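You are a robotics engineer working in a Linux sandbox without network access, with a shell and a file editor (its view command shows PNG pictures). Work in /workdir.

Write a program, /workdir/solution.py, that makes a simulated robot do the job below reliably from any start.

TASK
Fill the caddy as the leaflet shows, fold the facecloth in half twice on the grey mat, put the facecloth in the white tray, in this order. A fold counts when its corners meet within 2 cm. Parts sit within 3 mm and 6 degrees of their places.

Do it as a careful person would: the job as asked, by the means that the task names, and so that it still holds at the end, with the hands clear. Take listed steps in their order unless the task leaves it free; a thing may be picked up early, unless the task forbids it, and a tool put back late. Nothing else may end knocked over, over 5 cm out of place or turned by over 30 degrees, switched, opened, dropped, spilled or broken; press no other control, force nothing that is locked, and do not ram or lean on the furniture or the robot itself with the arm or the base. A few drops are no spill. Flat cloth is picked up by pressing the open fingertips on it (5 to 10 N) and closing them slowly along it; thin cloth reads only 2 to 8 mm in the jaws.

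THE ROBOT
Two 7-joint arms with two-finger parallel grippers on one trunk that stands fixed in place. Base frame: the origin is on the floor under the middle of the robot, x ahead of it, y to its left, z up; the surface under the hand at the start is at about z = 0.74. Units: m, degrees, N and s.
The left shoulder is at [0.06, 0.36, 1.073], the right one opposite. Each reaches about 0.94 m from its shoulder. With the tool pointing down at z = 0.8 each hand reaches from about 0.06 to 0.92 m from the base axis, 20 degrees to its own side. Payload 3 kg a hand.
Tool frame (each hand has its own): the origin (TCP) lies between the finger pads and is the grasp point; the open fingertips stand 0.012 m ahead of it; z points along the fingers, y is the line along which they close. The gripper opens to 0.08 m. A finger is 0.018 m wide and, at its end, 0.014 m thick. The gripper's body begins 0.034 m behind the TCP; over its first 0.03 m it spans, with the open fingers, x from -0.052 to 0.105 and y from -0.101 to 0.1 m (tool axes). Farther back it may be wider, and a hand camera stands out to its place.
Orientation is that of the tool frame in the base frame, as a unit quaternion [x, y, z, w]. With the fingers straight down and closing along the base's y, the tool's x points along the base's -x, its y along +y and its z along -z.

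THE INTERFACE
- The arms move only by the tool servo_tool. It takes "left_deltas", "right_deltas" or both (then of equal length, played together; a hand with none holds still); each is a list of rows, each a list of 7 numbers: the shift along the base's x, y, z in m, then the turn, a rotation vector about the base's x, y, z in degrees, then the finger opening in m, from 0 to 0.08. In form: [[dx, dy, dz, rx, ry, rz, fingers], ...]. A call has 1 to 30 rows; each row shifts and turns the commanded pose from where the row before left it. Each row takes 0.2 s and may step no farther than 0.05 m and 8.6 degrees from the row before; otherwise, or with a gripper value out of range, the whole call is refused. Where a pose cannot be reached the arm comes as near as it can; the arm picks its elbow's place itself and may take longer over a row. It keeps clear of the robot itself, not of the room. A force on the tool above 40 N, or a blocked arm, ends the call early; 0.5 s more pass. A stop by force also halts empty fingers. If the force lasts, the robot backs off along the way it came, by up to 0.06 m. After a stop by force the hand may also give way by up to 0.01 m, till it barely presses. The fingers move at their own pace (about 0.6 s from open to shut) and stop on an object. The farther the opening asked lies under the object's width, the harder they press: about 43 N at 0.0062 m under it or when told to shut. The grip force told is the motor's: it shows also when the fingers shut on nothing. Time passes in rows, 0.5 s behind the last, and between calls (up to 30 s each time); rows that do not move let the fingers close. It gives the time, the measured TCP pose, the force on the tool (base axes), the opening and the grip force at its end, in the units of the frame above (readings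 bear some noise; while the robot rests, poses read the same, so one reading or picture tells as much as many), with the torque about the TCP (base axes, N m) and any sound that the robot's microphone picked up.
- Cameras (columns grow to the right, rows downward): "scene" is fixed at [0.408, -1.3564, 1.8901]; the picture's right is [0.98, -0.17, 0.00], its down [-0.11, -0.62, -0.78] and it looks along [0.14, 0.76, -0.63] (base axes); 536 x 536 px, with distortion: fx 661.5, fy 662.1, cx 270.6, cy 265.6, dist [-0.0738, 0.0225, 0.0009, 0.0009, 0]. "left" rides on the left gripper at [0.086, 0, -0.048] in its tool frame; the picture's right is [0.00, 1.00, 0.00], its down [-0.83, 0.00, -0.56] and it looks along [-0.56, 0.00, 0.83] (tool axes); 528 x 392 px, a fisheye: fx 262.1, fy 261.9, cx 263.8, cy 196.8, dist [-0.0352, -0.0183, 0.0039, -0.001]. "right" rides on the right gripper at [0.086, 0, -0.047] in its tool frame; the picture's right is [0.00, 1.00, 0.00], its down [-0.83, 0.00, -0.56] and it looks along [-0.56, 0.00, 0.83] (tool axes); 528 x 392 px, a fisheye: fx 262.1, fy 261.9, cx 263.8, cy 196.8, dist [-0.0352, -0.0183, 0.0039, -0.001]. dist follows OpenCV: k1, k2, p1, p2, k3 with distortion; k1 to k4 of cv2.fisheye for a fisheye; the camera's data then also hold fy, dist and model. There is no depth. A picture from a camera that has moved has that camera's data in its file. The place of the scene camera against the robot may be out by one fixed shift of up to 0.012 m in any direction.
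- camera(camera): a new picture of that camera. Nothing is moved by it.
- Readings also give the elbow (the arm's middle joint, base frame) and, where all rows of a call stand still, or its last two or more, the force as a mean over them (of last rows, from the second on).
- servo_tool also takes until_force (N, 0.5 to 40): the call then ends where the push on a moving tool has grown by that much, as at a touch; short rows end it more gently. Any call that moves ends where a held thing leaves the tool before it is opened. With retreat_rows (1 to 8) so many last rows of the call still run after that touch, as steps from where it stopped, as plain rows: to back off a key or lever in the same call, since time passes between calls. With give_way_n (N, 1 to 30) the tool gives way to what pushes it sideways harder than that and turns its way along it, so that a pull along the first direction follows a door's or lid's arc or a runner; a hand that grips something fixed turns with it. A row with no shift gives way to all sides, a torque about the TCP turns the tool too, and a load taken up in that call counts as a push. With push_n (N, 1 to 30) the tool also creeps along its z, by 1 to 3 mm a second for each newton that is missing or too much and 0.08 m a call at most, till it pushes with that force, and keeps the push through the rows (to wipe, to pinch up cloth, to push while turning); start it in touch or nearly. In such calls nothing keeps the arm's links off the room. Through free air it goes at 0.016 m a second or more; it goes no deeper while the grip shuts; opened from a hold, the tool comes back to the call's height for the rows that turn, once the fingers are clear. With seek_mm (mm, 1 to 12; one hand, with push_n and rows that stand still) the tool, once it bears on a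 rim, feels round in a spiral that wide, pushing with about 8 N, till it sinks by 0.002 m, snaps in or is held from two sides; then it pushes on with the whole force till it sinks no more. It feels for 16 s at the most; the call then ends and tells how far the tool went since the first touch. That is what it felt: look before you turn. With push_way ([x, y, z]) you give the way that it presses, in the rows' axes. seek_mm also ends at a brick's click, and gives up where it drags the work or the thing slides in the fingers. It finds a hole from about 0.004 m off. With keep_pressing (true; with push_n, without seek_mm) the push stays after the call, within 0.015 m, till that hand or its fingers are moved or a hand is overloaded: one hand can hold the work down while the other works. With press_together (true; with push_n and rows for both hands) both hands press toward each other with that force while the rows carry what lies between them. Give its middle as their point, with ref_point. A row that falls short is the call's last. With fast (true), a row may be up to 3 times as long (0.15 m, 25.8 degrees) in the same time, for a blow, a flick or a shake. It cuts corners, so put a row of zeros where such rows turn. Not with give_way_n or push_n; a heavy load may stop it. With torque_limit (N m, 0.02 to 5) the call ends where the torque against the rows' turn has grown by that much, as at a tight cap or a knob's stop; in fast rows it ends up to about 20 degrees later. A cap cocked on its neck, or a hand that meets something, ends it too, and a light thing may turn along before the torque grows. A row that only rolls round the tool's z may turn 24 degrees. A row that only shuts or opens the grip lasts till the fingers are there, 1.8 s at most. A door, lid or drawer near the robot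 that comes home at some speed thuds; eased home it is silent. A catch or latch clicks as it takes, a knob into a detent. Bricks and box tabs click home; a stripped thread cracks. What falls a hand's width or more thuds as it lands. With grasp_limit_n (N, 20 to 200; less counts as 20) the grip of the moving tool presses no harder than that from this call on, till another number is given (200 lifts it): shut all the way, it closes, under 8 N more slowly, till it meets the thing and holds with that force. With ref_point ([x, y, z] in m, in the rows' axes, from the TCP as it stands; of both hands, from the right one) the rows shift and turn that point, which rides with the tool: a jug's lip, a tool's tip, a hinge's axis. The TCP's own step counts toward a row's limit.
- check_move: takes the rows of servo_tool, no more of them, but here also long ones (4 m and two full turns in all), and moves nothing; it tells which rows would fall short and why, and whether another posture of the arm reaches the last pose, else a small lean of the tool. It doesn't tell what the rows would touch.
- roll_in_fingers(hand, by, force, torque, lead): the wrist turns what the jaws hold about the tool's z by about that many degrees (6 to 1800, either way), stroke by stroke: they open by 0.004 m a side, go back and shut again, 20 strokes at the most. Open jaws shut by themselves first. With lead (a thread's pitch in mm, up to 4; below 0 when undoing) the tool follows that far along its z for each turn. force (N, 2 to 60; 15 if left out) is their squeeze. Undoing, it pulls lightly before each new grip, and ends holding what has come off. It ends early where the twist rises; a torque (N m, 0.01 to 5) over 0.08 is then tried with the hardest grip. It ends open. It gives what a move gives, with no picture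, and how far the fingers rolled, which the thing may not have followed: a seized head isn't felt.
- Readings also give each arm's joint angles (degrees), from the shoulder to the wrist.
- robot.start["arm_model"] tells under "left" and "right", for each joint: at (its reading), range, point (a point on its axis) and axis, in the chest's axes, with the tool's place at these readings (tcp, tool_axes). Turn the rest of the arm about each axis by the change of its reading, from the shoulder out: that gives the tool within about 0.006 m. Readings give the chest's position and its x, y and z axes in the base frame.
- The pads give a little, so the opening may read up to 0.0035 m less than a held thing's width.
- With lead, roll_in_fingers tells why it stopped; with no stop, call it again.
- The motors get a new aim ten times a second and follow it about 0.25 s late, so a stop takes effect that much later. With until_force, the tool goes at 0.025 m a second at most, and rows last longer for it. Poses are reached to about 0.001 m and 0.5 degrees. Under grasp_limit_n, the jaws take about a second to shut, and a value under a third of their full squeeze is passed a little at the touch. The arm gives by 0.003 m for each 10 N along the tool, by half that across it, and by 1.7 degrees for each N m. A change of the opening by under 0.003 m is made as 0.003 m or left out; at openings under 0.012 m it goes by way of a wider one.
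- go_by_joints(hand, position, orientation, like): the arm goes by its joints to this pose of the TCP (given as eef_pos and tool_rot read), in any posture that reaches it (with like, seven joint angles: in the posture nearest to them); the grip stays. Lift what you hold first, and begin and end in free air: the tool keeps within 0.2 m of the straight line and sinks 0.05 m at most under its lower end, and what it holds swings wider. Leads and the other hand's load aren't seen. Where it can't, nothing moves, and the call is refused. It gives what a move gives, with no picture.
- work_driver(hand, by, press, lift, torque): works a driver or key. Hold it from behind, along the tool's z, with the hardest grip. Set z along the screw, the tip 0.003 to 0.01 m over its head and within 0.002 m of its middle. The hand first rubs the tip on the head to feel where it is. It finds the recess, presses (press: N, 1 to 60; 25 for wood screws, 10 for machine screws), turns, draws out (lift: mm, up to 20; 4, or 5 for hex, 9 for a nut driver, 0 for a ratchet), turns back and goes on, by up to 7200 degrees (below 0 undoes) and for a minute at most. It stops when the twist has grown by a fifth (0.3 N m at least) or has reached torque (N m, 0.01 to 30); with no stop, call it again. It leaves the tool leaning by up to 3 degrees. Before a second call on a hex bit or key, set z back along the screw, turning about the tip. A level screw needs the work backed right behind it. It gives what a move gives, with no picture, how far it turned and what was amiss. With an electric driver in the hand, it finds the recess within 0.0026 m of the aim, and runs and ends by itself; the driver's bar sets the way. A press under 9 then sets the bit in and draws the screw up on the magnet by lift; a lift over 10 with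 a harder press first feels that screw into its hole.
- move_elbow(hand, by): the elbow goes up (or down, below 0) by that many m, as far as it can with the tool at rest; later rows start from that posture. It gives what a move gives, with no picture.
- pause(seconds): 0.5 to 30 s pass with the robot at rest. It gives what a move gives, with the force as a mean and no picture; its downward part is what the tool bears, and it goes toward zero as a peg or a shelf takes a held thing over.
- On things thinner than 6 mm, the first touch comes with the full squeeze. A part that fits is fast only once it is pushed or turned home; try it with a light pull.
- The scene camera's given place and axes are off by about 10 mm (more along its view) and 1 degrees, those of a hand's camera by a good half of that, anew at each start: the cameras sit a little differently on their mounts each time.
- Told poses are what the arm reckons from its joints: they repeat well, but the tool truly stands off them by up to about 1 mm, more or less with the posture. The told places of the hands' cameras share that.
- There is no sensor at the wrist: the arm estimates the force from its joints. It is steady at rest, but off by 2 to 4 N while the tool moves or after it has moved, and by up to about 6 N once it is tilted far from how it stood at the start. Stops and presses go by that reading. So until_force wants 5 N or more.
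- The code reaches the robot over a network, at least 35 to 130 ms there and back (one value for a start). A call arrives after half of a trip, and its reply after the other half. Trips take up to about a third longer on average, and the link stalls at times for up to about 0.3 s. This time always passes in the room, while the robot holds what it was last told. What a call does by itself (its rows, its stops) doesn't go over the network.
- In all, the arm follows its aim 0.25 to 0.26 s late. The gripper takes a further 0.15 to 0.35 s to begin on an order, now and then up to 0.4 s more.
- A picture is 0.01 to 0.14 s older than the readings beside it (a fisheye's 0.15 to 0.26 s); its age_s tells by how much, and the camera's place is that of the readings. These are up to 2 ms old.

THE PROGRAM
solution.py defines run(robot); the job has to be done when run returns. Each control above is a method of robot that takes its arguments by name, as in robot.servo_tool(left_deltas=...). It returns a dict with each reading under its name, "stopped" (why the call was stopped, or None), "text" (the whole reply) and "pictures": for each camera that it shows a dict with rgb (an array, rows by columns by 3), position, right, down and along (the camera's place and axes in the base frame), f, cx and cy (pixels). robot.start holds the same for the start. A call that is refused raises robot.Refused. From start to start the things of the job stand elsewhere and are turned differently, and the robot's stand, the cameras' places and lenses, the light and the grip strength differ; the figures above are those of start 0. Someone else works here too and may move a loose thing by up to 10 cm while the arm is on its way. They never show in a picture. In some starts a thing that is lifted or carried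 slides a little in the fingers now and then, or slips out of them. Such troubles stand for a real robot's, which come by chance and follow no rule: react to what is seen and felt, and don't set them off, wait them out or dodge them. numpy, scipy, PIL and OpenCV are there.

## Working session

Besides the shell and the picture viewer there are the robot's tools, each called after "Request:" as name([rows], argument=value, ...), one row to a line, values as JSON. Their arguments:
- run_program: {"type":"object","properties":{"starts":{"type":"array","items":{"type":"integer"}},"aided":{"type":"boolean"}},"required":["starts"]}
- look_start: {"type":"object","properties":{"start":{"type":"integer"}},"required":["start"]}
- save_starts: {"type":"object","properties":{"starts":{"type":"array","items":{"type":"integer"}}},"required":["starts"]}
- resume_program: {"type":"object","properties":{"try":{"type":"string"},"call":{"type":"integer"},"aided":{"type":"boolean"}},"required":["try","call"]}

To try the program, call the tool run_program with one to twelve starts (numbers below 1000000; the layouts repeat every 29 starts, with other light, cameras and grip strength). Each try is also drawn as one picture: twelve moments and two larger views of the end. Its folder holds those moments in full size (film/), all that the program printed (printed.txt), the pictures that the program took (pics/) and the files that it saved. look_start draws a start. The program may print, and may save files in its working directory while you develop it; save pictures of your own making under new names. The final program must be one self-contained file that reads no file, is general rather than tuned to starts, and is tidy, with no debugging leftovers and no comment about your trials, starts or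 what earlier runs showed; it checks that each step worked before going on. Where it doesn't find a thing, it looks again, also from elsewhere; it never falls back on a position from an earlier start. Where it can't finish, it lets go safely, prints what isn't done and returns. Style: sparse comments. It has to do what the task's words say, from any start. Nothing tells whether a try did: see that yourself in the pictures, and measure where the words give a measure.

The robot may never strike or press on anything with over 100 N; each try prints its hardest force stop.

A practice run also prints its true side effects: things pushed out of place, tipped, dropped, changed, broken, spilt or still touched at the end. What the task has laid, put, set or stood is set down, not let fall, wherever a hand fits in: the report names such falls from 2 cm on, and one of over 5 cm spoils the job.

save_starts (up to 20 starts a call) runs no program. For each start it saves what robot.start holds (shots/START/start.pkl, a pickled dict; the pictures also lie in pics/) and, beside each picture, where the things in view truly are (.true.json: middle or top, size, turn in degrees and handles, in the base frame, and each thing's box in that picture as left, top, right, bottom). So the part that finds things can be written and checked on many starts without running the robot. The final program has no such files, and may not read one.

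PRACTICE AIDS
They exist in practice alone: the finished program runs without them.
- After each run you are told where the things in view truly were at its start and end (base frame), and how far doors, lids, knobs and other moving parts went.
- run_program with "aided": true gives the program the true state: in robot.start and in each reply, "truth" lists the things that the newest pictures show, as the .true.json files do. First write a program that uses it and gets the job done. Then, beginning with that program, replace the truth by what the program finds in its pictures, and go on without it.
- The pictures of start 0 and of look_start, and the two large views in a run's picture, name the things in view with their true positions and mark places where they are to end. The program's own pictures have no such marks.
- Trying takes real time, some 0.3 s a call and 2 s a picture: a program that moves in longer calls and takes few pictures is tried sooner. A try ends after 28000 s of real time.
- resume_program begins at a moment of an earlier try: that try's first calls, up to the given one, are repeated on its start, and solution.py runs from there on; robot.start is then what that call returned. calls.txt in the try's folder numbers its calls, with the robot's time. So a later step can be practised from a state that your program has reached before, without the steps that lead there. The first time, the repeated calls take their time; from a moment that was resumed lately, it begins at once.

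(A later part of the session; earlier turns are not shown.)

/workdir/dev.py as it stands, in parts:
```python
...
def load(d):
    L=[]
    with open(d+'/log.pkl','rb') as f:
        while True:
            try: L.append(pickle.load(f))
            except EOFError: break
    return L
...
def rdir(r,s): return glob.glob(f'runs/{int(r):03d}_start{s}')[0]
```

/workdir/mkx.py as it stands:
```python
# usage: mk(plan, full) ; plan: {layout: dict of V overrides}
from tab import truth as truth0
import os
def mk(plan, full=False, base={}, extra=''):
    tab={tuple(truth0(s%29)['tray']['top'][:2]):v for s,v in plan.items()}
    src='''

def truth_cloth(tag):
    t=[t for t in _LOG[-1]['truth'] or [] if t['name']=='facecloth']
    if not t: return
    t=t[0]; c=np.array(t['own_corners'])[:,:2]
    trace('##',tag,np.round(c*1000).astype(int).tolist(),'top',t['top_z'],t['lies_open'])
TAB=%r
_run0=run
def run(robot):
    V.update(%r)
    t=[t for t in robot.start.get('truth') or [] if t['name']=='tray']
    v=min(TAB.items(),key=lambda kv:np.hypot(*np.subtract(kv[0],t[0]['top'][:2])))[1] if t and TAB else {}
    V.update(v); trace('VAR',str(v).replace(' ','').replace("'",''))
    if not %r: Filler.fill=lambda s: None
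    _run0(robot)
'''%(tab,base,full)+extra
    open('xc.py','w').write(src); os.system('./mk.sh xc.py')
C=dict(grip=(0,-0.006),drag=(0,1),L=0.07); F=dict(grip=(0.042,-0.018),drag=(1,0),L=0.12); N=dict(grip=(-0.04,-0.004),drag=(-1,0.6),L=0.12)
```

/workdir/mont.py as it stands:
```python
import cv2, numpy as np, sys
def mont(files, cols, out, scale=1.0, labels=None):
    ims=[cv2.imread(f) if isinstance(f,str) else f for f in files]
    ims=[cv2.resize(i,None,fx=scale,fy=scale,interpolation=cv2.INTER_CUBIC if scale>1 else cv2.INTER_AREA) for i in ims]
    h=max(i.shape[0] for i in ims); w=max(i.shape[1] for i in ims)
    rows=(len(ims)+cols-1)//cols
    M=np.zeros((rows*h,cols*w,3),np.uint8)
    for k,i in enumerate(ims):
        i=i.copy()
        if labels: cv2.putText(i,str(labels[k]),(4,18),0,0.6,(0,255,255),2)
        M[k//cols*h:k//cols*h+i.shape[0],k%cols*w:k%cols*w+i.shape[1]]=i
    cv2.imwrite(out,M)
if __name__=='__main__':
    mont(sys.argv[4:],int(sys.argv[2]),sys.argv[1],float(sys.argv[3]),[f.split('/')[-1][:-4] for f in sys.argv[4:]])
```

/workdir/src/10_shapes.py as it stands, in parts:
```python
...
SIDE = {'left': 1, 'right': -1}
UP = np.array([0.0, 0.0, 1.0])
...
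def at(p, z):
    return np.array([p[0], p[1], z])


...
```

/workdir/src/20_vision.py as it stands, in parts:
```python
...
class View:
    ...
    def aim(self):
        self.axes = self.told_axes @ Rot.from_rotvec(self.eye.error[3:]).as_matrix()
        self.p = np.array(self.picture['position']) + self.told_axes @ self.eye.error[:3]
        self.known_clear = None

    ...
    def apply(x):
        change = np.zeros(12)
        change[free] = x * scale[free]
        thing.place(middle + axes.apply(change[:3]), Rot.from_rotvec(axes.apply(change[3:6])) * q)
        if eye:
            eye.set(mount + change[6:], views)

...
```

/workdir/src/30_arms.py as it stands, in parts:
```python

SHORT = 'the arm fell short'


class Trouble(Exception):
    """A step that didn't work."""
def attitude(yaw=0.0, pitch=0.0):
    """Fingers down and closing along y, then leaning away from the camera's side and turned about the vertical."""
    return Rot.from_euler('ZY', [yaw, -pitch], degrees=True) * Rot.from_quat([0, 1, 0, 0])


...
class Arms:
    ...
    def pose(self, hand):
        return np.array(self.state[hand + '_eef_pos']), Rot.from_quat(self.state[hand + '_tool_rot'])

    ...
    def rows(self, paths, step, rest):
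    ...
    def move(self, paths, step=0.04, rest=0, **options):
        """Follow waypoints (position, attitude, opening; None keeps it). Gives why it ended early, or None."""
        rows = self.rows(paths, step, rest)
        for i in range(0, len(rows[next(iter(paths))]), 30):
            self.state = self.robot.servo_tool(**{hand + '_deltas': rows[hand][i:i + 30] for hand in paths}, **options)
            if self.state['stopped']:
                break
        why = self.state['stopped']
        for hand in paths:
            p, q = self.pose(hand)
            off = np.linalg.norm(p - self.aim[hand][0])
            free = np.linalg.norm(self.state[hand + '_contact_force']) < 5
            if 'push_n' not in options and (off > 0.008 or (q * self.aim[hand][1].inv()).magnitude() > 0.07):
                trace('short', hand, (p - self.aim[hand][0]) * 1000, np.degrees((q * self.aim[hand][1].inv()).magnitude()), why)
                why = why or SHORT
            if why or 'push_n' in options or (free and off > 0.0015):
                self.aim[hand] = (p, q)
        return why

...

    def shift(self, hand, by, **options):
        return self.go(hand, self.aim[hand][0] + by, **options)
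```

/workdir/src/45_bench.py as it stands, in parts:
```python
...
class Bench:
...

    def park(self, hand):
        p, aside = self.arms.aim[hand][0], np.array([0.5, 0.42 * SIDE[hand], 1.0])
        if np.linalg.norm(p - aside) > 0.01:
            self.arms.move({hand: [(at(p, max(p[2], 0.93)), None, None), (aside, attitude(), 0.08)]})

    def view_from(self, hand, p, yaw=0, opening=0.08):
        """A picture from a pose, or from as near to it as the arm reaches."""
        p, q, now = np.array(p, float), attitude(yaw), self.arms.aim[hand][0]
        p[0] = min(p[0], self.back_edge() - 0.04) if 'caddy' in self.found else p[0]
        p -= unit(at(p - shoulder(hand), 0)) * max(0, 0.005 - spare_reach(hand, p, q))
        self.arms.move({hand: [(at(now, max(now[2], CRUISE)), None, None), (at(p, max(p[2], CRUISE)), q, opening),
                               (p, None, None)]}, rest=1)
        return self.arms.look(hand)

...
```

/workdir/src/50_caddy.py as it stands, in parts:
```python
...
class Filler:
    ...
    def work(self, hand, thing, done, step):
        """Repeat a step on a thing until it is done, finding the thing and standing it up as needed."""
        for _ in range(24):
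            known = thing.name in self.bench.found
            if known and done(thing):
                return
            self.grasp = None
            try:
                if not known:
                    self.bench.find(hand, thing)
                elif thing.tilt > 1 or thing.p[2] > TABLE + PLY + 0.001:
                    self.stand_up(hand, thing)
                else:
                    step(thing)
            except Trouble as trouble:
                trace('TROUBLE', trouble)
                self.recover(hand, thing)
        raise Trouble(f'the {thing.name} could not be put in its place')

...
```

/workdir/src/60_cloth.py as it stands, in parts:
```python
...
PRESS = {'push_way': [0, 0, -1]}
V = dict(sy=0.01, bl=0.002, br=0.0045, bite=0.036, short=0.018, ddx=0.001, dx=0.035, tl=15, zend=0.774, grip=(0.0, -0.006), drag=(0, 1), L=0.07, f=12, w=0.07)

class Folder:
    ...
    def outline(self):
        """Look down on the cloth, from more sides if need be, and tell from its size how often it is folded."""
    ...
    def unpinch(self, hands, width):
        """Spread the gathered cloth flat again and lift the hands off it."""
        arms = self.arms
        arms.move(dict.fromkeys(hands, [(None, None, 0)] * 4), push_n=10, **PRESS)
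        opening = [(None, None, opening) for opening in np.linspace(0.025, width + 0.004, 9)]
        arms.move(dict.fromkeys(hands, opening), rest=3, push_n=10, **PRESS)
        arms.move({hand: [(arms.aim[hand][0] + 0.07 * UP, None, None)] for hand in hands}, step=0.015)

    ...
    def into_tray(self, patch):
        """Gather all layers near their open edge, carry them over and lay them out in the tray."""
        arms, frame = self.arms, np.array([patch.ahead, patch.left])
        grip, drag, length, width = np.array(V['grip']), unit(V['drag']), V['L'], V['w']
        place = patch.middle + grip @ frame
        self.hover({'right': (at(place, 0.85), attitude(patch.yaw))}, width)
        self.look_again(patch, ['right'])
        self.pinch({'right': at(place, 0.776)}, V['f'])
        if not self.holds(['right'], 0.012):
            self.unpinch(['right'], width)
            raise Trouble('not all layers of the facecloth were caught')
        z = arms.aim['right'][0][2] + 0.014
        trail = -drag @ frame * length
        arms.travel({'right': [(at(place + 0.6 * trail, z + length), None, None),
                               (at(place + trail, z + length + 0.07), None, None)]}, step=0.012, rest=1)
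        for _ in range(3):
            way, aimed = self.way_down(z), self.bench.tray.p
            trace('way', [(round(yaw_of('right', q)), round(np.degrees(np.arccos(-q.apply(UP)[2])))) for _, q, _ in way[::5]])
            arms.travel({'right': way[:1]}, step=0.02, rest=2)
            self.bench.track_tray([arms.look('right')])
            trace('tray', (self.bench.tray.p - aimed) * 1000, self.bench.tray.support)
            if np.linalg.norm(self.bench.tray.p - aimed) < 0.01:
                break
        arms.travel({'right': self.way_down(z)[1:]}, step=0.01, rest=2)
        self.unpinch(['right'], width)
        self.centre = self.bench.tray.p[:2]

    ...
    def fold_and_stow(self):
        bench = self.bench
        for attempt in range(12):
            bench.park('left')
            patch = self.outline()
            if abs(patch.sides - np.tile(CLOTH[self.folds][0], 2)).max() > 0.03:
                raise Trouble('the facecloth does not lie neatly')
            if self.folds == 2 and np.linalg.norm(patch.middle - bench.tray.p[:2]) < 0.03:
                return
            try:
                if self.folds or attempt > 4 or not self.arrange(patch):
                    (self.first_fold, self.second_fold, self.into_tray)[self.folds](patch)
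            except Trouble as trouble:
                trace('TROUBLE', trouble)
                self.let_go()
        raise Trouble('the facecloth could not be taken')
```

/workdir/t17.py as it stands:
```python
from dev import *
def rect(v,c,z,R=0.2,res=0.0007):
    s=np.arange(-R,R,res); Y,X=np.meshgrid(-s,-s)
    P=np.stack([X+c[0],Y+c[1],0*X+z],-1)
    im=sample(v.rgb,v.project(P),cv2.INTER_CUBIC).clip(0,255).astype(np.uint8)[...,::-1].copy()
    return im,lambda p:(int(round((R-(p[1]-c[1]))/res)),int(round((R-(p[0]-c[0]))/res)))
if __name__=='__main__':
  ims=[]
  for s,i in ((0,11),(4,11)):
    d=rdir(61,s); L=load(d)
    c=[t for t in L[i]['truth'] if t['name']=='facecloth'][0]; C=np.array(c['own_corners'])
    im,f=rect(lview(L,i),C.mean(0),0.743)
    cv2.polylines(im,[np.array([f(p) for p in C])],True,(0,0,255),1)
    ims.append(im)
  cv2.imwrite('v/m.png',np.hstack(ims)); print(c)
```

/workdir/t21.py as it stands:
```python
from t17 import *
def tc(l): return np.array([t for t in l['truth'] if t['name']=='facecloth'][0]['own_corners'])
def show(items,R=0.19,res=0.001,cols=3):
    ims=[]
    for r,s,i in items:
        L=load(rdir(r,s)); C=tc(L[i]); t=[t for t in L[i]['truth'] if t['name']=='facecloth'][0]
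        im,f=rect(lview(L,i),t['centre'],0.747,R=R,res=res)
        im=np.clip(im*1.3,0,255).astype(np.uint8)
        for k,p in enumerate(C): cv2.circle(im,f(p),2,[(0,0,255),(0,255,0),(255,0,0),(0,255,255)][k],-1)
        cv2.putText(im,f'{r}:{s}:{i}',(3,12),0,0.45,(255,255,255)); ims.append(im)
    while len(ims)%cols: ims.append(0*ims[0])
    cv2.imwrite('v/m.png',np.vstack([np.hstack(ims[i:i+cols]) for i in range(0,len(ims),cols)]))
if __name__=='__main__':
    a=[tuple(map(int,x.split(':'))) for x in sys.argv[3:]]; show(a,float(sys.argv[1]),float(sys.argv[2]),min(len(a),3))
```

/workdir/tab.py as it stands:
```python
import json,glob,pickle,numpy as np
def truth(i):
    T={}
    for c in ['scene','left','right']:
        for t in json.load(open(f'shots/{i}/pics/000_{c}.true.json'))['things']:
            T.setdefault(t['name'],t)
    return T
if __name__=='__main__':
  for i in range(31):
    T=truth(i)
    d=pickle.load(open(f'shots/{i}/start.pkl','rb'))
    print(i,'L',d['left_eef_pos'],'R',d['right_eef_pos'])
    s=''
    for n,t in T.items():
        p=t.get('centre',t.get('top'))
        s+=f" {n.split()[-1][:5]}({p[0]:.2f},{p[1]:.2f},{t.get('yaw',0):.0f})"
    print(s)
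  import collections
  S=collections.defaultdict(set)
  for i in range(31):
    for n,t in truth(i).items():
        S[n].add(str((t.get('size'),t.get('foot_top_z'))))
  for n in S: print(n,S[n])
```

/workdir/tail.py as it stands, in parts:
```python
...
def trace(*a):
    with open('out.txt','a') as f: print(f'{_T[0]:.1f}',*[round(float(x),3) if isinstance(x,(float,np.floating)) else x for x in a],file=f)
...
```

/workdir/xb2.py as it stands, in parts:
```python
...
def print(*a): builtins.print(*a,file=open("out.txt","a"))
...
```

```bash
cd /workdir; grep -h scoop runs/064_start{63,85,61}/out.txt; grep -B2 -A6 ' short left' runs/064_start63/out.txt | cut -c1-200 | head -20; for s in 61 82 83 67 77; do grep 'pic.*outline' runs/064_start$s/out.txt | tail -1; done; ls runs | sed 's/_start.*//' | uniq -c | awk '{printf "%s:%s ",$2,$1}'; grep -l 'VAR' runs/*/out.txt | sed 's/_start.*//' | uniq | tr '\n' ' '
```

```text
100.9 scoop left 0 0.006
109.8 scoop left 0 0.006
108.6 scoop right 0 0.006
107.6 near 2 [[0.0, 0.0], [0.0, 0.0], [-0.9, -5.0], [0.4, -2.8]]
115.8 holds [0.0068]
119.0 short left [-0.8 83.  89.1] 5.715 None
119.7 short left [-0.  83.4 88.8] 5.835 None
119.7 TROUBLE the arm fell short
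123.3 short left [-0.4  0.8 22.8] 0.0 None
132.4   pic 16 call 59 outline 
132.4 outline 2 [[539.3, 50.8], [532.9, -135.1], [671.1, -124.1], [687.4, 42.7]] [143.2 176.7] -1.785
132.4 ## 2 [[671, -54], [665, -122], [674, -125], [662, -75]] top 0.791 0.33
134.7   pic 17 call 61 look_again 
134.7 near 2 [[0.0, 0.0], [0.0, 0.0], [-0.7, 0.3], [0.3, 5.7]]
138.6   call 64 press r [0.6496, -0.0604, 0.7629] F[-1.7, -2.8, 10.6] op0.0695 g0.0 
166.0   pic 21 call 76 outline 
172.1   pic 20 call 74 outline 
172.5   pic 20 call 74 outline 
171.5   pic 22 call 78 outline 
166.7   pic 19 call 72 outline 
003:1 004:1 005:1 006:1 007:1 008:1 009:1 010:2 011:5 012:3 013:6 014:4 015:5 016:5 017:4 018:4 019:6 020:1 021:1 022:6 023:6 024:6 025:6 026:6 027:4 028:4 029:1 030:6 031:6 032:1 033:1 034:1 035:1 036:6 037:1 038:1 039:1 040:12 041:2 042:6 043:4 044:6 045:1 046:1 047:1 048:1 049:1 050:1 051:6 052:1 053:1 054:1 055:1 056:1 057:1 058:1 059:1 060:1 061:3 062:6 063:6 064:9 runs/011 runs/012 runs/013 runs/014 runs/015 runs/016 runs/017 runs/018 runs/019 runs/022 runs/023 runs/024 runs/025 runs/026 runs/027 runs/028 runs/029 runs/030 runs/031 runs/032 runs/033 runs/034 runs/035 runs/036 runs/037 runs/038 runs/039 runs/052 runs/061 runs/062 runs/063 runs/064 
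```

```bash
cd /workdir; python3 t21.py 0.12 0.0006 64:61:21 64:82:20 64:83:20 64:67:20 64:63:22 64:77:19; for r in 011 012 013 014 015 016 017 018 019 022 023 024 025 026 027 028 030 031 036; do for d in runs/${r}_*; do echo "$d $(grep -m1 VAR $d/out.txt | cut -d' ' -f3- | grep -o "\('b[a-z]*': [-0-9.]*\|'b[a-z]*': ([^)]*)\)" | tr '\n' ' ') $(grep -m3 '##' $d/out.txt | sed -n 2p | cut -d' ' -f3-12)"; done; done 2>/dev/null | sed 's/runs\///; s/_start/:/' | cut -c1-130 | awk 'NR%3==0' | head -30
```

```text
011:21  
012:2  
013:0  [[531, 59], [544, -242], [827, -234], [814, 67]] top 0.745
013:22  [[524, 59], [540, -240], [821, -215], [791, 85]] top 0.755
014:20  [[657, 183], [640, -118], [876, -135], [893, 166]] top 0.759
014:7  [[597, -47], [597, -348], [835, -352], [833, -51]] top 0.759
015:2  [[719, 38], [717, 47], [744, 24], [717, 30]] top 0.778
016:0  [[635, 38], [734, -188], [706, -208], [719, -178]] top 0.796
016:24  [[742, -243], [743, -231], [714, -253], [732, -251]] top 0.78
017:1  [[702, -155], [694, -148], [665, -168], [697, -155]] top 0.777
018:0  [[731, -24], [725, 37], [757, 16], [733, 3]] top 0.784
018:24  [[723, -237], [718, -172], [732, -182], [735, -206]] top 0.788
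019:2  [[647, 94], [625, 62], [681, 65], [668, 84]] top 0.806
019:25  [[696, -179], [720, -300], [731, -303], [722, -196]] top 0.795
022:2  [[780, 16], [723, -133], [737, -136], [717, -154]] top 0.787
022:25  [[731, 33], [716, -268], [728, -271], [734, 29]] top 0.759
023:2  [[731, -133], [721, -141], [734, -144], [733, -155]] top 0.782
023:25  [[737, -166], [722, -241], [735, -244], [744, -166]] top 0.793
024:2  [[689, 61], [701, 45], [717, 31], [701, 61]] top 0.78
024:25  [[664, -27], [678, -37], [690, -53], [677, -23]] top 0.775
025:2  [[672, 60], [675, 69], [682, 26], [688, 37]] top 0.786
025:25  [[668, -30], [661, -34], [683, -79], [681, -48]] top 0.796
026:2  [[731, 43], [722, 7], [735, 13], [727, 32]] top 0.783
026:25  [[729, -62], [730, -76], [749, -83], [727, -62]] top 0.786
027:24  [[696, -90], [699, -73], [726, -121], [697, -98]] top 0.781
028:1  [[778, -15], [722, -227], [733, -230], [703, -252]] top 0.783
030:0  [[716, -225], [718, -222], [732, -226], [723, -241]] top 0.79
030:22  [[719, 74], [722, -226], [732, -230], [725, 69]] top 0.766
031:0  [[712, -224], [724, -208], [734, -212], [697, -265]] top 0.778
031:22  [[724, 81], [721, -218], [732, -222], [726, 75]] top 0.76Traceback (most recent call last):
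  File "/workdir/t21.py", line 14, in <module>
    a=[tuple(map(int,x.split(':'))) for x in sys.argv[3:]]; show(a,float(sys.argv[1]),float(sys.argv[2]),min(len(a),3))
                                                            ~~~~^^^^^^^^^^^^^^^^^^^^^^^^^^^^^^^^^^^^^^^^^^^^^^^^^^^^^^^
  File "/workdir/t21.py", line 6, in show
    L=load(rdir(r,s)); C=tc(L[i]); t=[t for t in L[i]['truth'] if t['name']=='facecloth'][0]
                            ~^^^
IndexError: list index out of range
```

View /workdir/v/m.png

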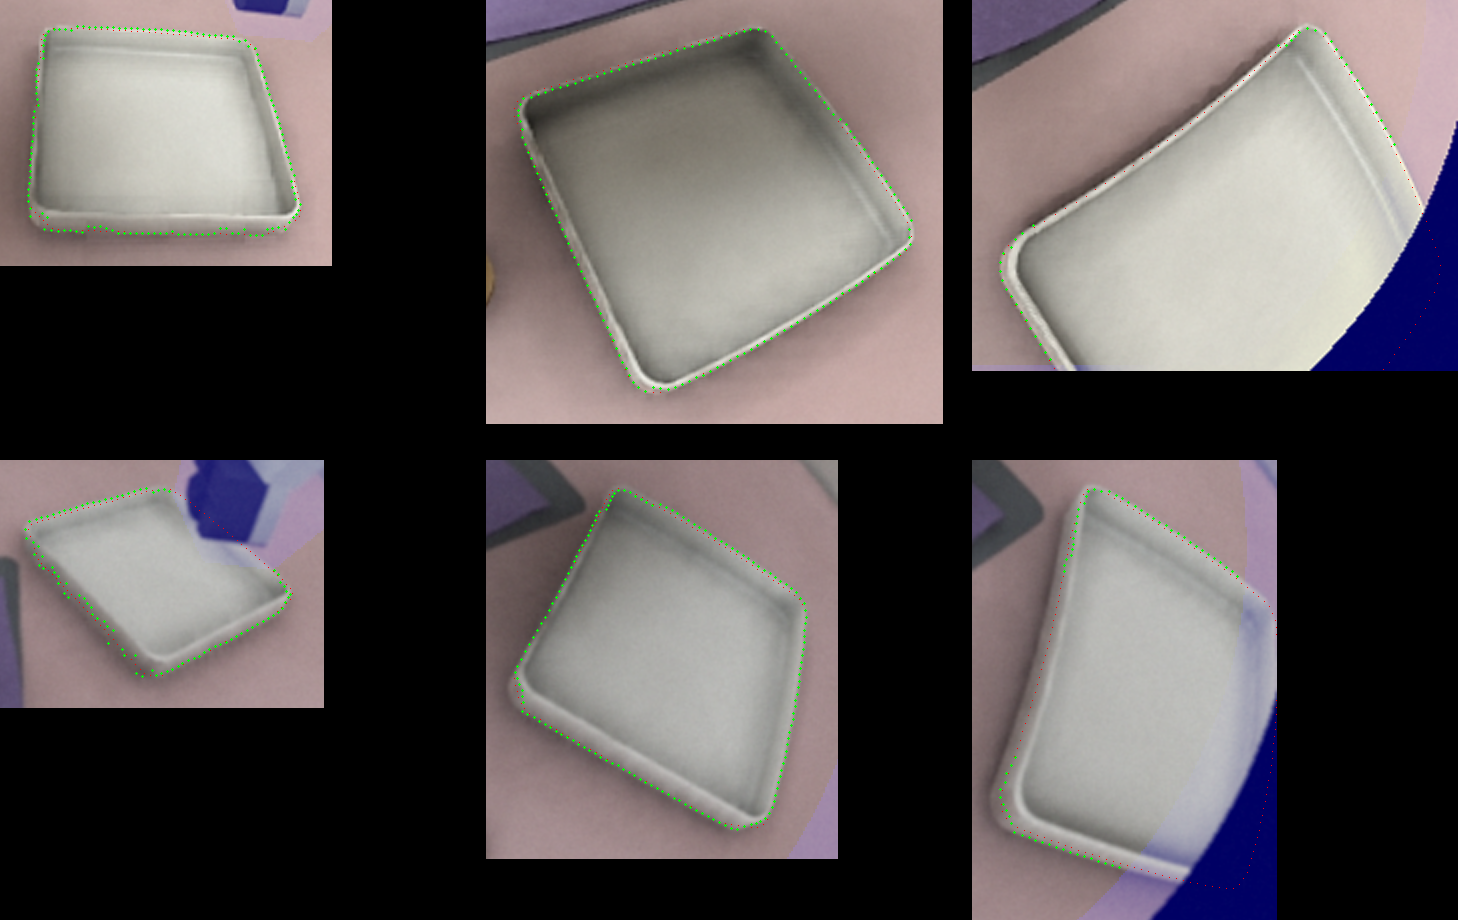

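```bash
cd /workdir; python3 t21.py 0.12 0.0007 64:61:-1 64:82:-1 64:83:-1 64:67:-1 64:63:-1 64:77:-1
```

```text
(no output)
```

View /workdir/v/m.png

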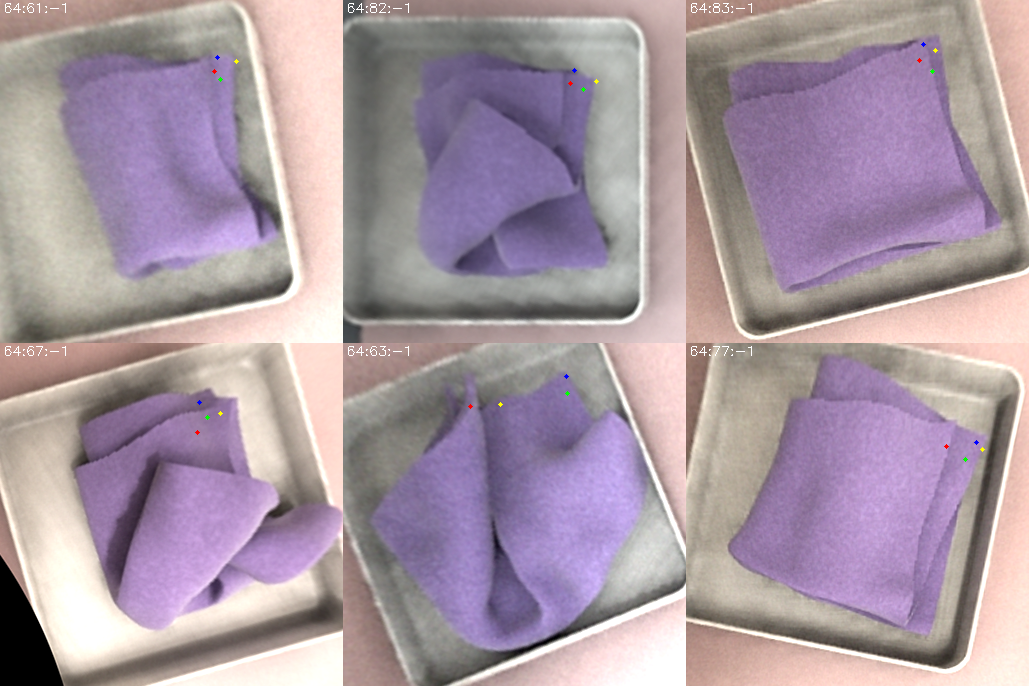

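```bash
cd /workdir; grep -n '119.0 s\|115.8 s' runs/064_start63/calls.txt; cp solution.py sol_keep.py; cat > solution.py <<'E'
def run(robot):
    print(robot.start['text'][:900])
    print(robot.check_move(left_deltas=[[0,-0.03,-0.02,2,0,0,0],[0,-0.05,-0.06,3,0,0,0]])['text'][:900])
E
```

```text
52:52 115.8 s servo_tool
53:53 119.0 s servo_tool
```

Request:
resume_program(try="064_start63", call=53, aided=true)

```text
start 63: the program ran to its end; ended at 119 s after 1 calls; force stops 0; side effects: mc towel is still touched; picture: runs/065_start63/film.png
truly, at the start (base frame, m): manicure caddy middle [0.818, 0.366, 0.752], turned -85.0 degrees; hand mist bottle middle [0.643, 0.298, 0.783], turned 116.0 degrees; cotton pad jar middle [0.635, 0.431, 0.765], turned -77.0 degrees; buffer block middle [0.594, 0.527, 0.782], turned -106.0 degrees; hand balm tub middle [0.557, 0.369, 0.766], turned -144.0 degrees; finger bowl middle [0.58, 0.612, 0.757], turned 117.0 degrees; cuticle oil dropper middle [0.561, 0.285, 0.775], turned 55.0 degrees; scrubbing brush middle [0.808, 0.573, 0.752], turned -81.0 degrees; wooden jar lid middle [0.584, -0.189, 0.753], turned -175.0 degrees; facecloth middle [0.741, 0.045, 0.743], its own corners [[0.599, 0.205, 0.743], [0.59, -0.096, 0.743], [0.873, -0.11, 0.743], [0.882, 0.191, 0.744]], 100% lying open; grey mat top [0.695, 0.04, 0.74], turned -90.0 degrees; tray top [0.77, -0.32, 0.744], turned -68.0 degrees; white tray middle [0.77, -0.32, 0.755], turned -68.0 degrees
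truly, at the end (base frame, m): manicure caddy middle [0.818, 0.366, 0.752], turned -85.0 degrees; hand mist bottle middle [0.643, 0.298, 0.783], turned 116.0 degrees; cotton pad jar middle [0.635, 0.431, 0.765], turned -77.0 degrees; buffer block middle [0.594, 0.527, 0.782], turned -106.0 degrees; hand balm tub middle [0.557, 0.369, 0.766], turned -144.0 degrees; finger bowl middle [0.58, 0.612, 0.757], turned 117.0 degrees; cuticle oil dropper middle [0.561, 0.285, 0.775], turned 55.0 degrees; scrubbing brush middle [0.808, 0.573, 0.752], turned -81.0 degrees; wooden jar lid middle [0.584, -0.189, 0.753], turned -175.0 degrees; facecloth middle [0.608, -0.019, 0.774], its own corners [[0.654, -0.002, 0.867], [0.665, -0.122, 0.744], [0.673, -0.125, 0.749], [0.659, -0.011, 0.878]], 31% lying open; grey mat top [0.695, 0.04, 0.74], turned -90.0 degrees; tray top [0.77, -0.32, 0.744], turned -68.0 degrees; white tray middle [0.77, -0.32, 0.755], turned -68.0 degrees; manicure leaflet middle [1.028, 0.144, 0.873], turned -87.0 degrees
time: 119.0
left_eef_pos: [0.6346, -0.0059, 0.8631]
left_tool_rot: [-0.01, 0.997, 0.081, 0.0]
left_contact_force: [-0.3, 0.2, 0.9]
left_ft_torque: [-0.08, -0.21, 0.2]
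left_opening: 0.0068
left_grip_force: 22.0
left_joint angles: [163.7, -89.4, -89.6, 85.0, -92.7, 99.1, 69.6]
left_elbow: [0.3861, 0.369, 1.0771]
left hand out of reach, approached as far as the arm can: row 13 (row 13: joint 1 at its end (1 is at the shoulder); short by 0.012 m and 1.0 degrees)
right_eef_pos: [0.4998, -0.4203, 1.0004]
right_tool_rot: [0.001, 1.0, 0.001, -0.001]
right_contact_force: [1.0, 1.2, -1.6]
right_ft_torque: [-0.17, 0.18, -0.04]
right_opening: 0.0798
right_grip_force: 0.0
right_joint angles: [37.7, -17.3, -45.2, 143.2, -15.7, 50.4, 4.2]
right_elbow: [0.0652, -0.4299, 1.392]
left joints allow a turn about the tool's z of: [270.0, -40.0]
chest position: [0.0001, 0.0001, 1.073]
chest axes: [[1.0, 0.0001
left hand would fall short: row 1, 2 (row 1: joint 1 at its end (1 is at the shoulder); short by 0.036 m and 2.0 degrees; another posture of the arm reaches the last pose)
```

```bash
cd /workdir; cp sol_keep.py solution.py; cat > t33.py <<'E'
from dev import *
import glob
for d in sorted(glob.glob('runs/06[234]_*')+glob.glob('runs/05[1]_*')+glob.glob('runs/04[024]_*')):
    try: L=load(d)
    except Exception: continue
    o=[]
    for i,l in enumerate(L):
        h=l['cam']; j=l['st'][h+'_joint angles']
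        if abs(j[0])>75 or j[1]<-25: o.append(f"{i}{h[0]}:{l['tag'][:6]}({j[0]:.0f},{j[1]:.0f},{j[2]:.0f})")
    print(d[5:],len(L),len(o),*o[:4])
L=load(rdir(64,63))
for l in L: print(l['tag'],l['cam'],l['st']['left_eef_pos'],l['st']['left_joint angles'][:4],l['st']['right_joint angles'][:4])
import pickle
print(pickle.load(open('shots/0/start.pkl','rb'))['arm_model']['left'])
E
python3 t33.py | awk '$3!=0 || NF>5' | cut -c1-900 | head -50
```

```text
Traceback (most recent call last):
  File "/workdir/t33.py", line 8, in <module>
    h=l['cam']; j=l['st'][h+'_joint angles']
      ~^^^^^^^
TypeError: list indices must be integers or slices, not str
```

```bash
cd /workdir; sed -i "s/    o=\[\]/    o=[]; L=[l for l in L if isinstance(l,dict)]/" t33.py; python3 t33.py | awk '$3!=0 || NF>5' | cut -c1-900 | head -50
```

```text
044_start0 76 7 59l:set_do(92,66,-66) 60l:find(80,53,-75) 61l:find(78,44,-70) 72l:set_do(82,45,-63)
064_start63 21 1 15l:look_a(150,-45,-130)
064_start85 37 1 16l:look_a(150,-45,-130)
survey_right right [0.4714, 0.293, 1.0328] [4.0, -20.1, 5.1, 146.0] [12.6, 4.7, 2.0, 120.5]
survey_right right [0.4714, 0.2931, 1.0328] [4.0, -20.1, 5.1, 146.0] [0.6, 17.8, 2.4, 108.6]
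survey_right right [0.4713, 0.2931, 1.0328] [4.0, -20.1, 5.1, 146.0] [32.8, 22.1, -1.6, 98.9]
survey_right right [0.4714, 0.293, 1.0328] [4.0, -20.1, 5.1, 145.9] [25.1, 28.0, 1.7, 104.0]
survey_right right [0.4714, 0.293, 1.0328] [4.0, -20.1, 5.1, 146.0] [7.6, 29.3, 14.7, 103.1]
survey_left left [0.6807, 0.5001, 1.0002] [-6.4, 19.1, -6.9, 103.7] [-8.7, -12.3, 1.0, 143.6]
survey_left left [0.5804, 0.3403, 1.02] [6.9, -1.3, -4.7, 128.1] [-8.7, -12.3, 1.0, 143.7]
survey_left left [0.6805, 0.2398, 1.0005] [14.9, 18.2, -4.3, 104.9] [-8.7, -12.3, 1.0, 143.6]
survey_left left [0.7859, 0.3567, 0.8903] [4.8, 42.9, -5.9, 82.1] [-8.7, -12.2, 1.0, 143.5]
survey_left left [0.7857, 0.3662, 0.8907] [-4.6, 43.0, 5.4, 81.8] [-8.7, -12.2, 1.0, 143.5]
survey_left left [0.7857, 0.3763, 0.8901] [-13.8, 44.2, 16.4, 81.5] [-8.7, -12.2, 1.0, 143.5]
outline right [0.5019, 0.4202, 1.001] [-18.8, -12.3, 11.0, 143.4] [19.6, 30.5, 19.2, 87.8]
look_again left [0.7425, 0.1786, 0.8204] [7.5, 46.3, 8.9, 88.0] [22.8, 50.3, -1.0, 80.0]
look_again right [0.7425, 0.1786, 0.8204] [7.5, 46.3, 8.9, 88.0] [22.8, 50.3, -1.0, 80.0]
outline right [0.4994, 0.4194, 1.0005] [129.0, 16.6, -137.1, 143.2] [54.4, 39.0, -24.4, 86.4]
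look_again left [0.6315, 0.1568, 0.8325] [149.6, -44.6, -129.8, 113.9] [37.7, -17.3, -45.2, 143.2]
outline right [0.499, 0.4206, 0.9999] [82.4, -80.2, -72.7, 137.2] [56.6, 28.7, -24.2, 102.8]
look_again right [0.4989, 0.4206, 0.9999] [82.4, -80.1, -72.7, 137.2] [48.3, 38.1, -23.7, 101.3]
into_tray right [0.4991, 0.4203, 0.9998] [82.4, -80.0, -72.8, 137.2] [28.3, 25.3, -32.1, 107.1]
outline right [0.4992, 0.4205, 0.9997] [82.4, -79.9, -72.8, 137.1] [28.3, 39.4, -31.4, 88.5]
outline right [0.4992, 0.4205, 0.9997] [82.4, -79.9, -72.8, 137.1] [17.1, 29.0, -23.1, 91.1]
{'at': [0.48, -9.21, 0.61, 131.9, 0.11, 57.34, 1.01], 'range': [[-164.0, 164.0], [-99.0, 99.0], [-164.0, 164.0], [6.0, 174.0], [-164.0, 164.0], [-33.0, 179.0], [-209.0, 119.0]], 'point': [[0.06, 0.36, 0.0], [0.06, 0.36, 0.0], [0.0094, 0.3604, 0.3119], [0.0909, 0.3589, 0.3251], [0.4585, 0.3522, 0.1872], [0.4585, 0.3522, 0.1872], [0.5465, 0.3506, 0.0801]], 'axis': [[0.0, 0.0, -1.0], [0.0084, 1.0, 0.0], [0.16, -0.0013, -0.9871], [0.0189, 0.9998, 0.0017], [-0.8415, 0.015, 0.5401], [0.0179, 0.9998, 0.0001], [0.0005, -0.0001, 1.0]], 'slides': [False, False, False, False, False, False, False], 'tcp': [0.5464, 0.3506, -0.0199], 'tool_axes': [[-1.0, 0.0002, 0.0005], [0.0002, 1.0, 0.0001], [-0.0005, 0.0001, -1.0]]}
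```

```bash
cd /workdir; grep -c ' short right' runs/064_*/out.txt | tr '\n' ' '; for s in 74 83; do grep -B5 -A3 ' short right' runs/064_start$s/out.txt | cut -c1-150; echo; done
```

```text
runs/064_start61/out.txt:0 runs/064_start63/out.txt:1 runs/064_start65/out.txt:1 runs/064_start67/out.txt:2 runs/064_start74/out.txt:0 runs/064_start77/out.txt:0 runs/064_start82/out.txt:0 runs/064_start83/out.txt:2 runs/064_start85/out.txt:0 
106.5 outline 1 [[529.0, 18.6], [532.0, -281.2], [673.3, -278.7], [670.7, 22.3]] [141.5 300.4] 0.77
106.5 ## 1 [[661, 23], [657, -278], [672, -281], [667, 20]] top 0.76 0.53
106.5 scoop right 0 0.006
110.1   pic 16 call 48 look_again 
110.1 near 1 [[0.0, 0.0], [0.0, 0.0], [0.0, 0.0], [1.8, -2.8]]
116.1 short right [0.2 4.4 7.3] 0.441 None
118.1 short right [-1.7 -4.6 -7.2] 0.458 None
118.1 holds [0.0075]
133.2   pic 17 call 58 outline 
133.2 outline 2 [[533.9, -127.9], [538.3, -277.2], [675.3, -272.4], [687.2, -123.5]] [145.2 149.2] 0.168
```

```bash
cd /workdir; cat > solution.py <<'E'
def run(robot):
    s=robot.start
    print([l for l in s['text'].split('\n') if l.startswith('right') or not l.startswith(('left','chest'))], s['stopped'])
    s=robot.go_by_joints(hand='left',position=[0.62,0.5,1.0],orientation=[0,1,0,0],like=[0,10,0,115,0,55,0])
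    print(s['time'],s['left_eef_pos'],s['left_tool_rot'],s['left_joint angles'],s['stopped'])
E
```

```text
(no output)
```

Request:
resume_program(try="063_start17", call=200, aided=true)

```text
start 17: the program ran to its end; ended at 429 s after 1 calls; force stops 0; side effects: mc towel is still touched; picture: runs/066_start17/film.png
truly, at the start (base frame, m): manicure caddy middle [0.835, 0.34, 0.752], turned -87.0 degrees; hand mist bottle middle [0.665, 0.371, 0.783], turned -71.0 degrees; cotton pad jar middle [0.675, 0.274, 0.765], turned -107.0 degrees; buffer block middle [0.804, 0.542, 0.782], turned 50.0 degrees; hand balm tub middle [0.689, 0.184, 0.766], turned -1.0 degrees; finger bowl middle [0.66, 0.518, 0.757], turned 9.0 degrees; cuticle oil dropper middle [0.766, 0.18, 0.775], turned -162.0 degrees; scrubbing brush middle [0.608, 0.403, 0.752], turned 86.0 degrees; wooden jar lid middle [0.663, -0.336, 0.753], turned -51.0 degrees; facecloth middle [0.773, -0.036, 0.743], its own corners [[0.626, 0.12, 0.743], [0.626, -0.181, 0.743], [0.91, -0.187, 0.743], [0.91, 0.114, 0.744]], 100% lying open; grey mat top [0.745, -0.01, 0.74], turned -90.0 degrees; tray top [0.857, -0.311, 0.744], turned -95.0 degrees; white tray middle [0.857, -0.311, 0.755], turned -95.0 degrees
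truly, at the end (base frame, m): manicure caddy middle [0.825, 0.344, 0.752], turned -88.0 degrees; hand mist bottle middle [0.855, 0.43, 0.794], turned -74.0 degrees; cotton pad jar middle [0.855, 0.367, 0.777], turned -36.0 degrees; buffer block middle [0.859, 0.305, 0.79], turned 2.0 degrees; hand balm tub middle [0.86, 0.257, 0.778], turned 8.0 degrees; finger bowl middle [0.789, 0.417, 0.772], turned -38.0 degrees; cuticle oil dropper middle [0.789, 0.353, 0.787], turned -145.0 degrees; scrubbing brush middle [0.793, 0.281, 0.77], turned 92.0 degrees; wooden jar lid middle [0.854, 0.367, 0.808], turned 10.0 degrees; facecloth middle [0.542, -0.103, 0.923], its own corners [[0.597, -0.131, 0.932], [0.593, -0.114, 0.94], [0.603, -0.116, 0.946], [0.602, -0.132, 0.914]], 16% lying open; grey mat top [0.745, -0.01, 0.74], turned -90.0 degrees; tray top [0.857, -0.311, 0.744], turned -95.0 degrees; white tray middle [0.857, -0.311, 0.755], turned -95.0 degrees
['time: 426.5', 'right_eef_pos: [0.579, -0.1131, 0.959]', 'right_tool_rot: [0.007, 1.0, 0.002, -0.001]', 'right_contact_force: [1.1, 0.2, -1.6]', 'right_ft_torque: [0.05, 0.26, -0.09]', 'right_opening: 0.0171', 'right_grip_force: 20.1', 'right_joint angles: [25.9, 12.2, -0.5, 120.2, 0.4, 47.5, 25.9]', 'right_elbow: [0.193, -0.296, 1.364]', "right joints allow a turn about the tool's z of: [90.0, -240.0]"] None
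429.1 [0.6196, 0.4998, 1.0] [-0.002, 1.0, 0.001, 0.001] [-12.3, 9.2, -1.7, 117.8, 0.2, 53.0, -13.9] None
```

```bash
cd /workdir; cat > ed.py <<'E'
def sub(f,a,b,n=1):
    f='/workdir/src/'+f; s=open(f).read(); assert s.count(a)>=1,(f,a); open(f,'w').write(s.replace(a,b) if n==0 else s.replace(a,b,n))
def between(f,a,b,new):
    f='/workdir/src/'+f; s=open(f).read(); i=s.index(a); j=s.index(b,i) if b else len(s); open(f,'w').write(s[:i]+new+s[j:])
E
python3 - <<'E'
from ed import *
sub('30_arms.py',"SHORT = 'the arm fell short'\n\n\n","")
between('30_arms.py',"        rows = self.rows(paths, step, rest)\n","    def shift(",'''        rows, halted = self.rows(paths, step, rest), False
        for i in range(0, len(rows[next(iter(paths))]), 30):
            self.state = self.robot.servo_tool(**{hand + '_deltas': rows[hand][i:i + 30] for hand in paths}, **options)
            halted = 'out of reach' in self.state['text']
            if halted or self.state['stopped']:
                break
        why, pushing = self.state['stopped'], 'push_n' in options
        for hand in paths:
            p, q = self.pose(hand)
            off, turned = np.linalg.norm(p - self.aim[hand][0]), (q * self.aim[hand][1].inv()).magnitude()
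            free = np.linalg.norm(self.state[hand + '_contact_force']) < 5
            if not pushing and (off > (0.008 if halted else 0.02) or turned > 0.07):
                trace('short', hand, (p - self.aim[hand][0]) * 1000, np.degrees(turned), why, self.state[hand + '_joint angles'])
                why = why or 'the arm fell short'
            if why or halted or pushing or (free and off > 0.0015):
                self.aim[hand] = (p, q)
        return why

    def go(self, hand, p=None, q=None, opening=None, **options):
        return self.move({hand: [(p, q, opening)]}, **options)

    def travel(self, paths, **options):
        why = self.move(paths, **options)
        if why:
            raise Trouble(why)

    def is_twisted(self, hand):
        """Whether the shoulder has swung round towards the end of its range."""
        first, second = self.state[hand + '_joint angles'][:2]
        return abs(first) > 100 or second < -30

    def untwist(self, hand, p, q):
        trace('UNTWIST', hand, self.state[hand + '_joint angles'])
        self.state = self.robot.go_by_joints(hand=hand, position=p.tolist(), orientation=q.as_quat().tolist(),
                                             like=[0, 10, 0, 115, 0, 55, 0])
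        self.aim[hand] = self.pose(hand)

''')
between('45_bench.py',"    def park(self, hand):","    def view_from",'''    def park(self, hand):
        arms = self.arms
        p, aside = arms.aim[hand][0], np.array([0.63, 0.5 * SIDE[hand], 1.0])
        if np.linalg.norm(p - aside) > 0.01:
            arms.move({hand: [(at(p, max(p[2], 0.93)), None, None), (aside, attitude(), 0.08)]})
        if arms.is_twisted(hand):
            arms.untwist(hand, aside, attitude())

''')
sub('50_caddy.py',"            self.grasp = None\n            try:\n","            self.grasp = None\n            if self.arms.is_twisted(hand):\n                self.bench.park(hand)\n            try:\n")
sub('60_cloth.py',"            bench.park('left')\n            patch = self.outline()\n","            bench.park('left')\n            if self.arms.is_twisted('right'):\n                bench.park('right')\n            patch = self.outline()\n")
sub('60_cloth.py',"round(np.degrees(np.arccos(-q.apply(UP)[2])))","round(np.degrees(np.arccos(min(1, -q.apply(UP)[2]))))")
sub('60_cloth.py',"short=0.018, ddx=0.001","short=0.051, ddx=0.0, uf=10")
sub('60_cloth.py',"grip=(0.0, -0.006), drag=(0, 1), L=0.07","grip=(0.042, -0.018), drag=(1, 0), L=0.12")
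sub('60_cloth.py',"push_n=10, **PRESS","push_n=V['uf'], **PRESS",0)
from mkx import *
f1=[dict(bl=.005,br=.007),dict(bl=.007,br=.007),dict(bl=.005,br=.0045),dict(bl=.007,br=.009)]
f2=[{},dict(bite=.040,short=.056),dict(bite=.044,short=.061)]
ca=[{},dict(w=.06),dict(uf=6)]
lay=[3,5,7,9,13,16,19,24,25,27,28]
mk({s:{**f1[i%4],**f2[i%3],**ca[(i+i//3)%3]} for i,s in enumerate(lay)},base=dict(sy=-0.02))
print([s+87 for s in lay])
E
```

```text
[90, 92, 94, 96, 100, 103, 106, 111, 112, 114, 115]
```

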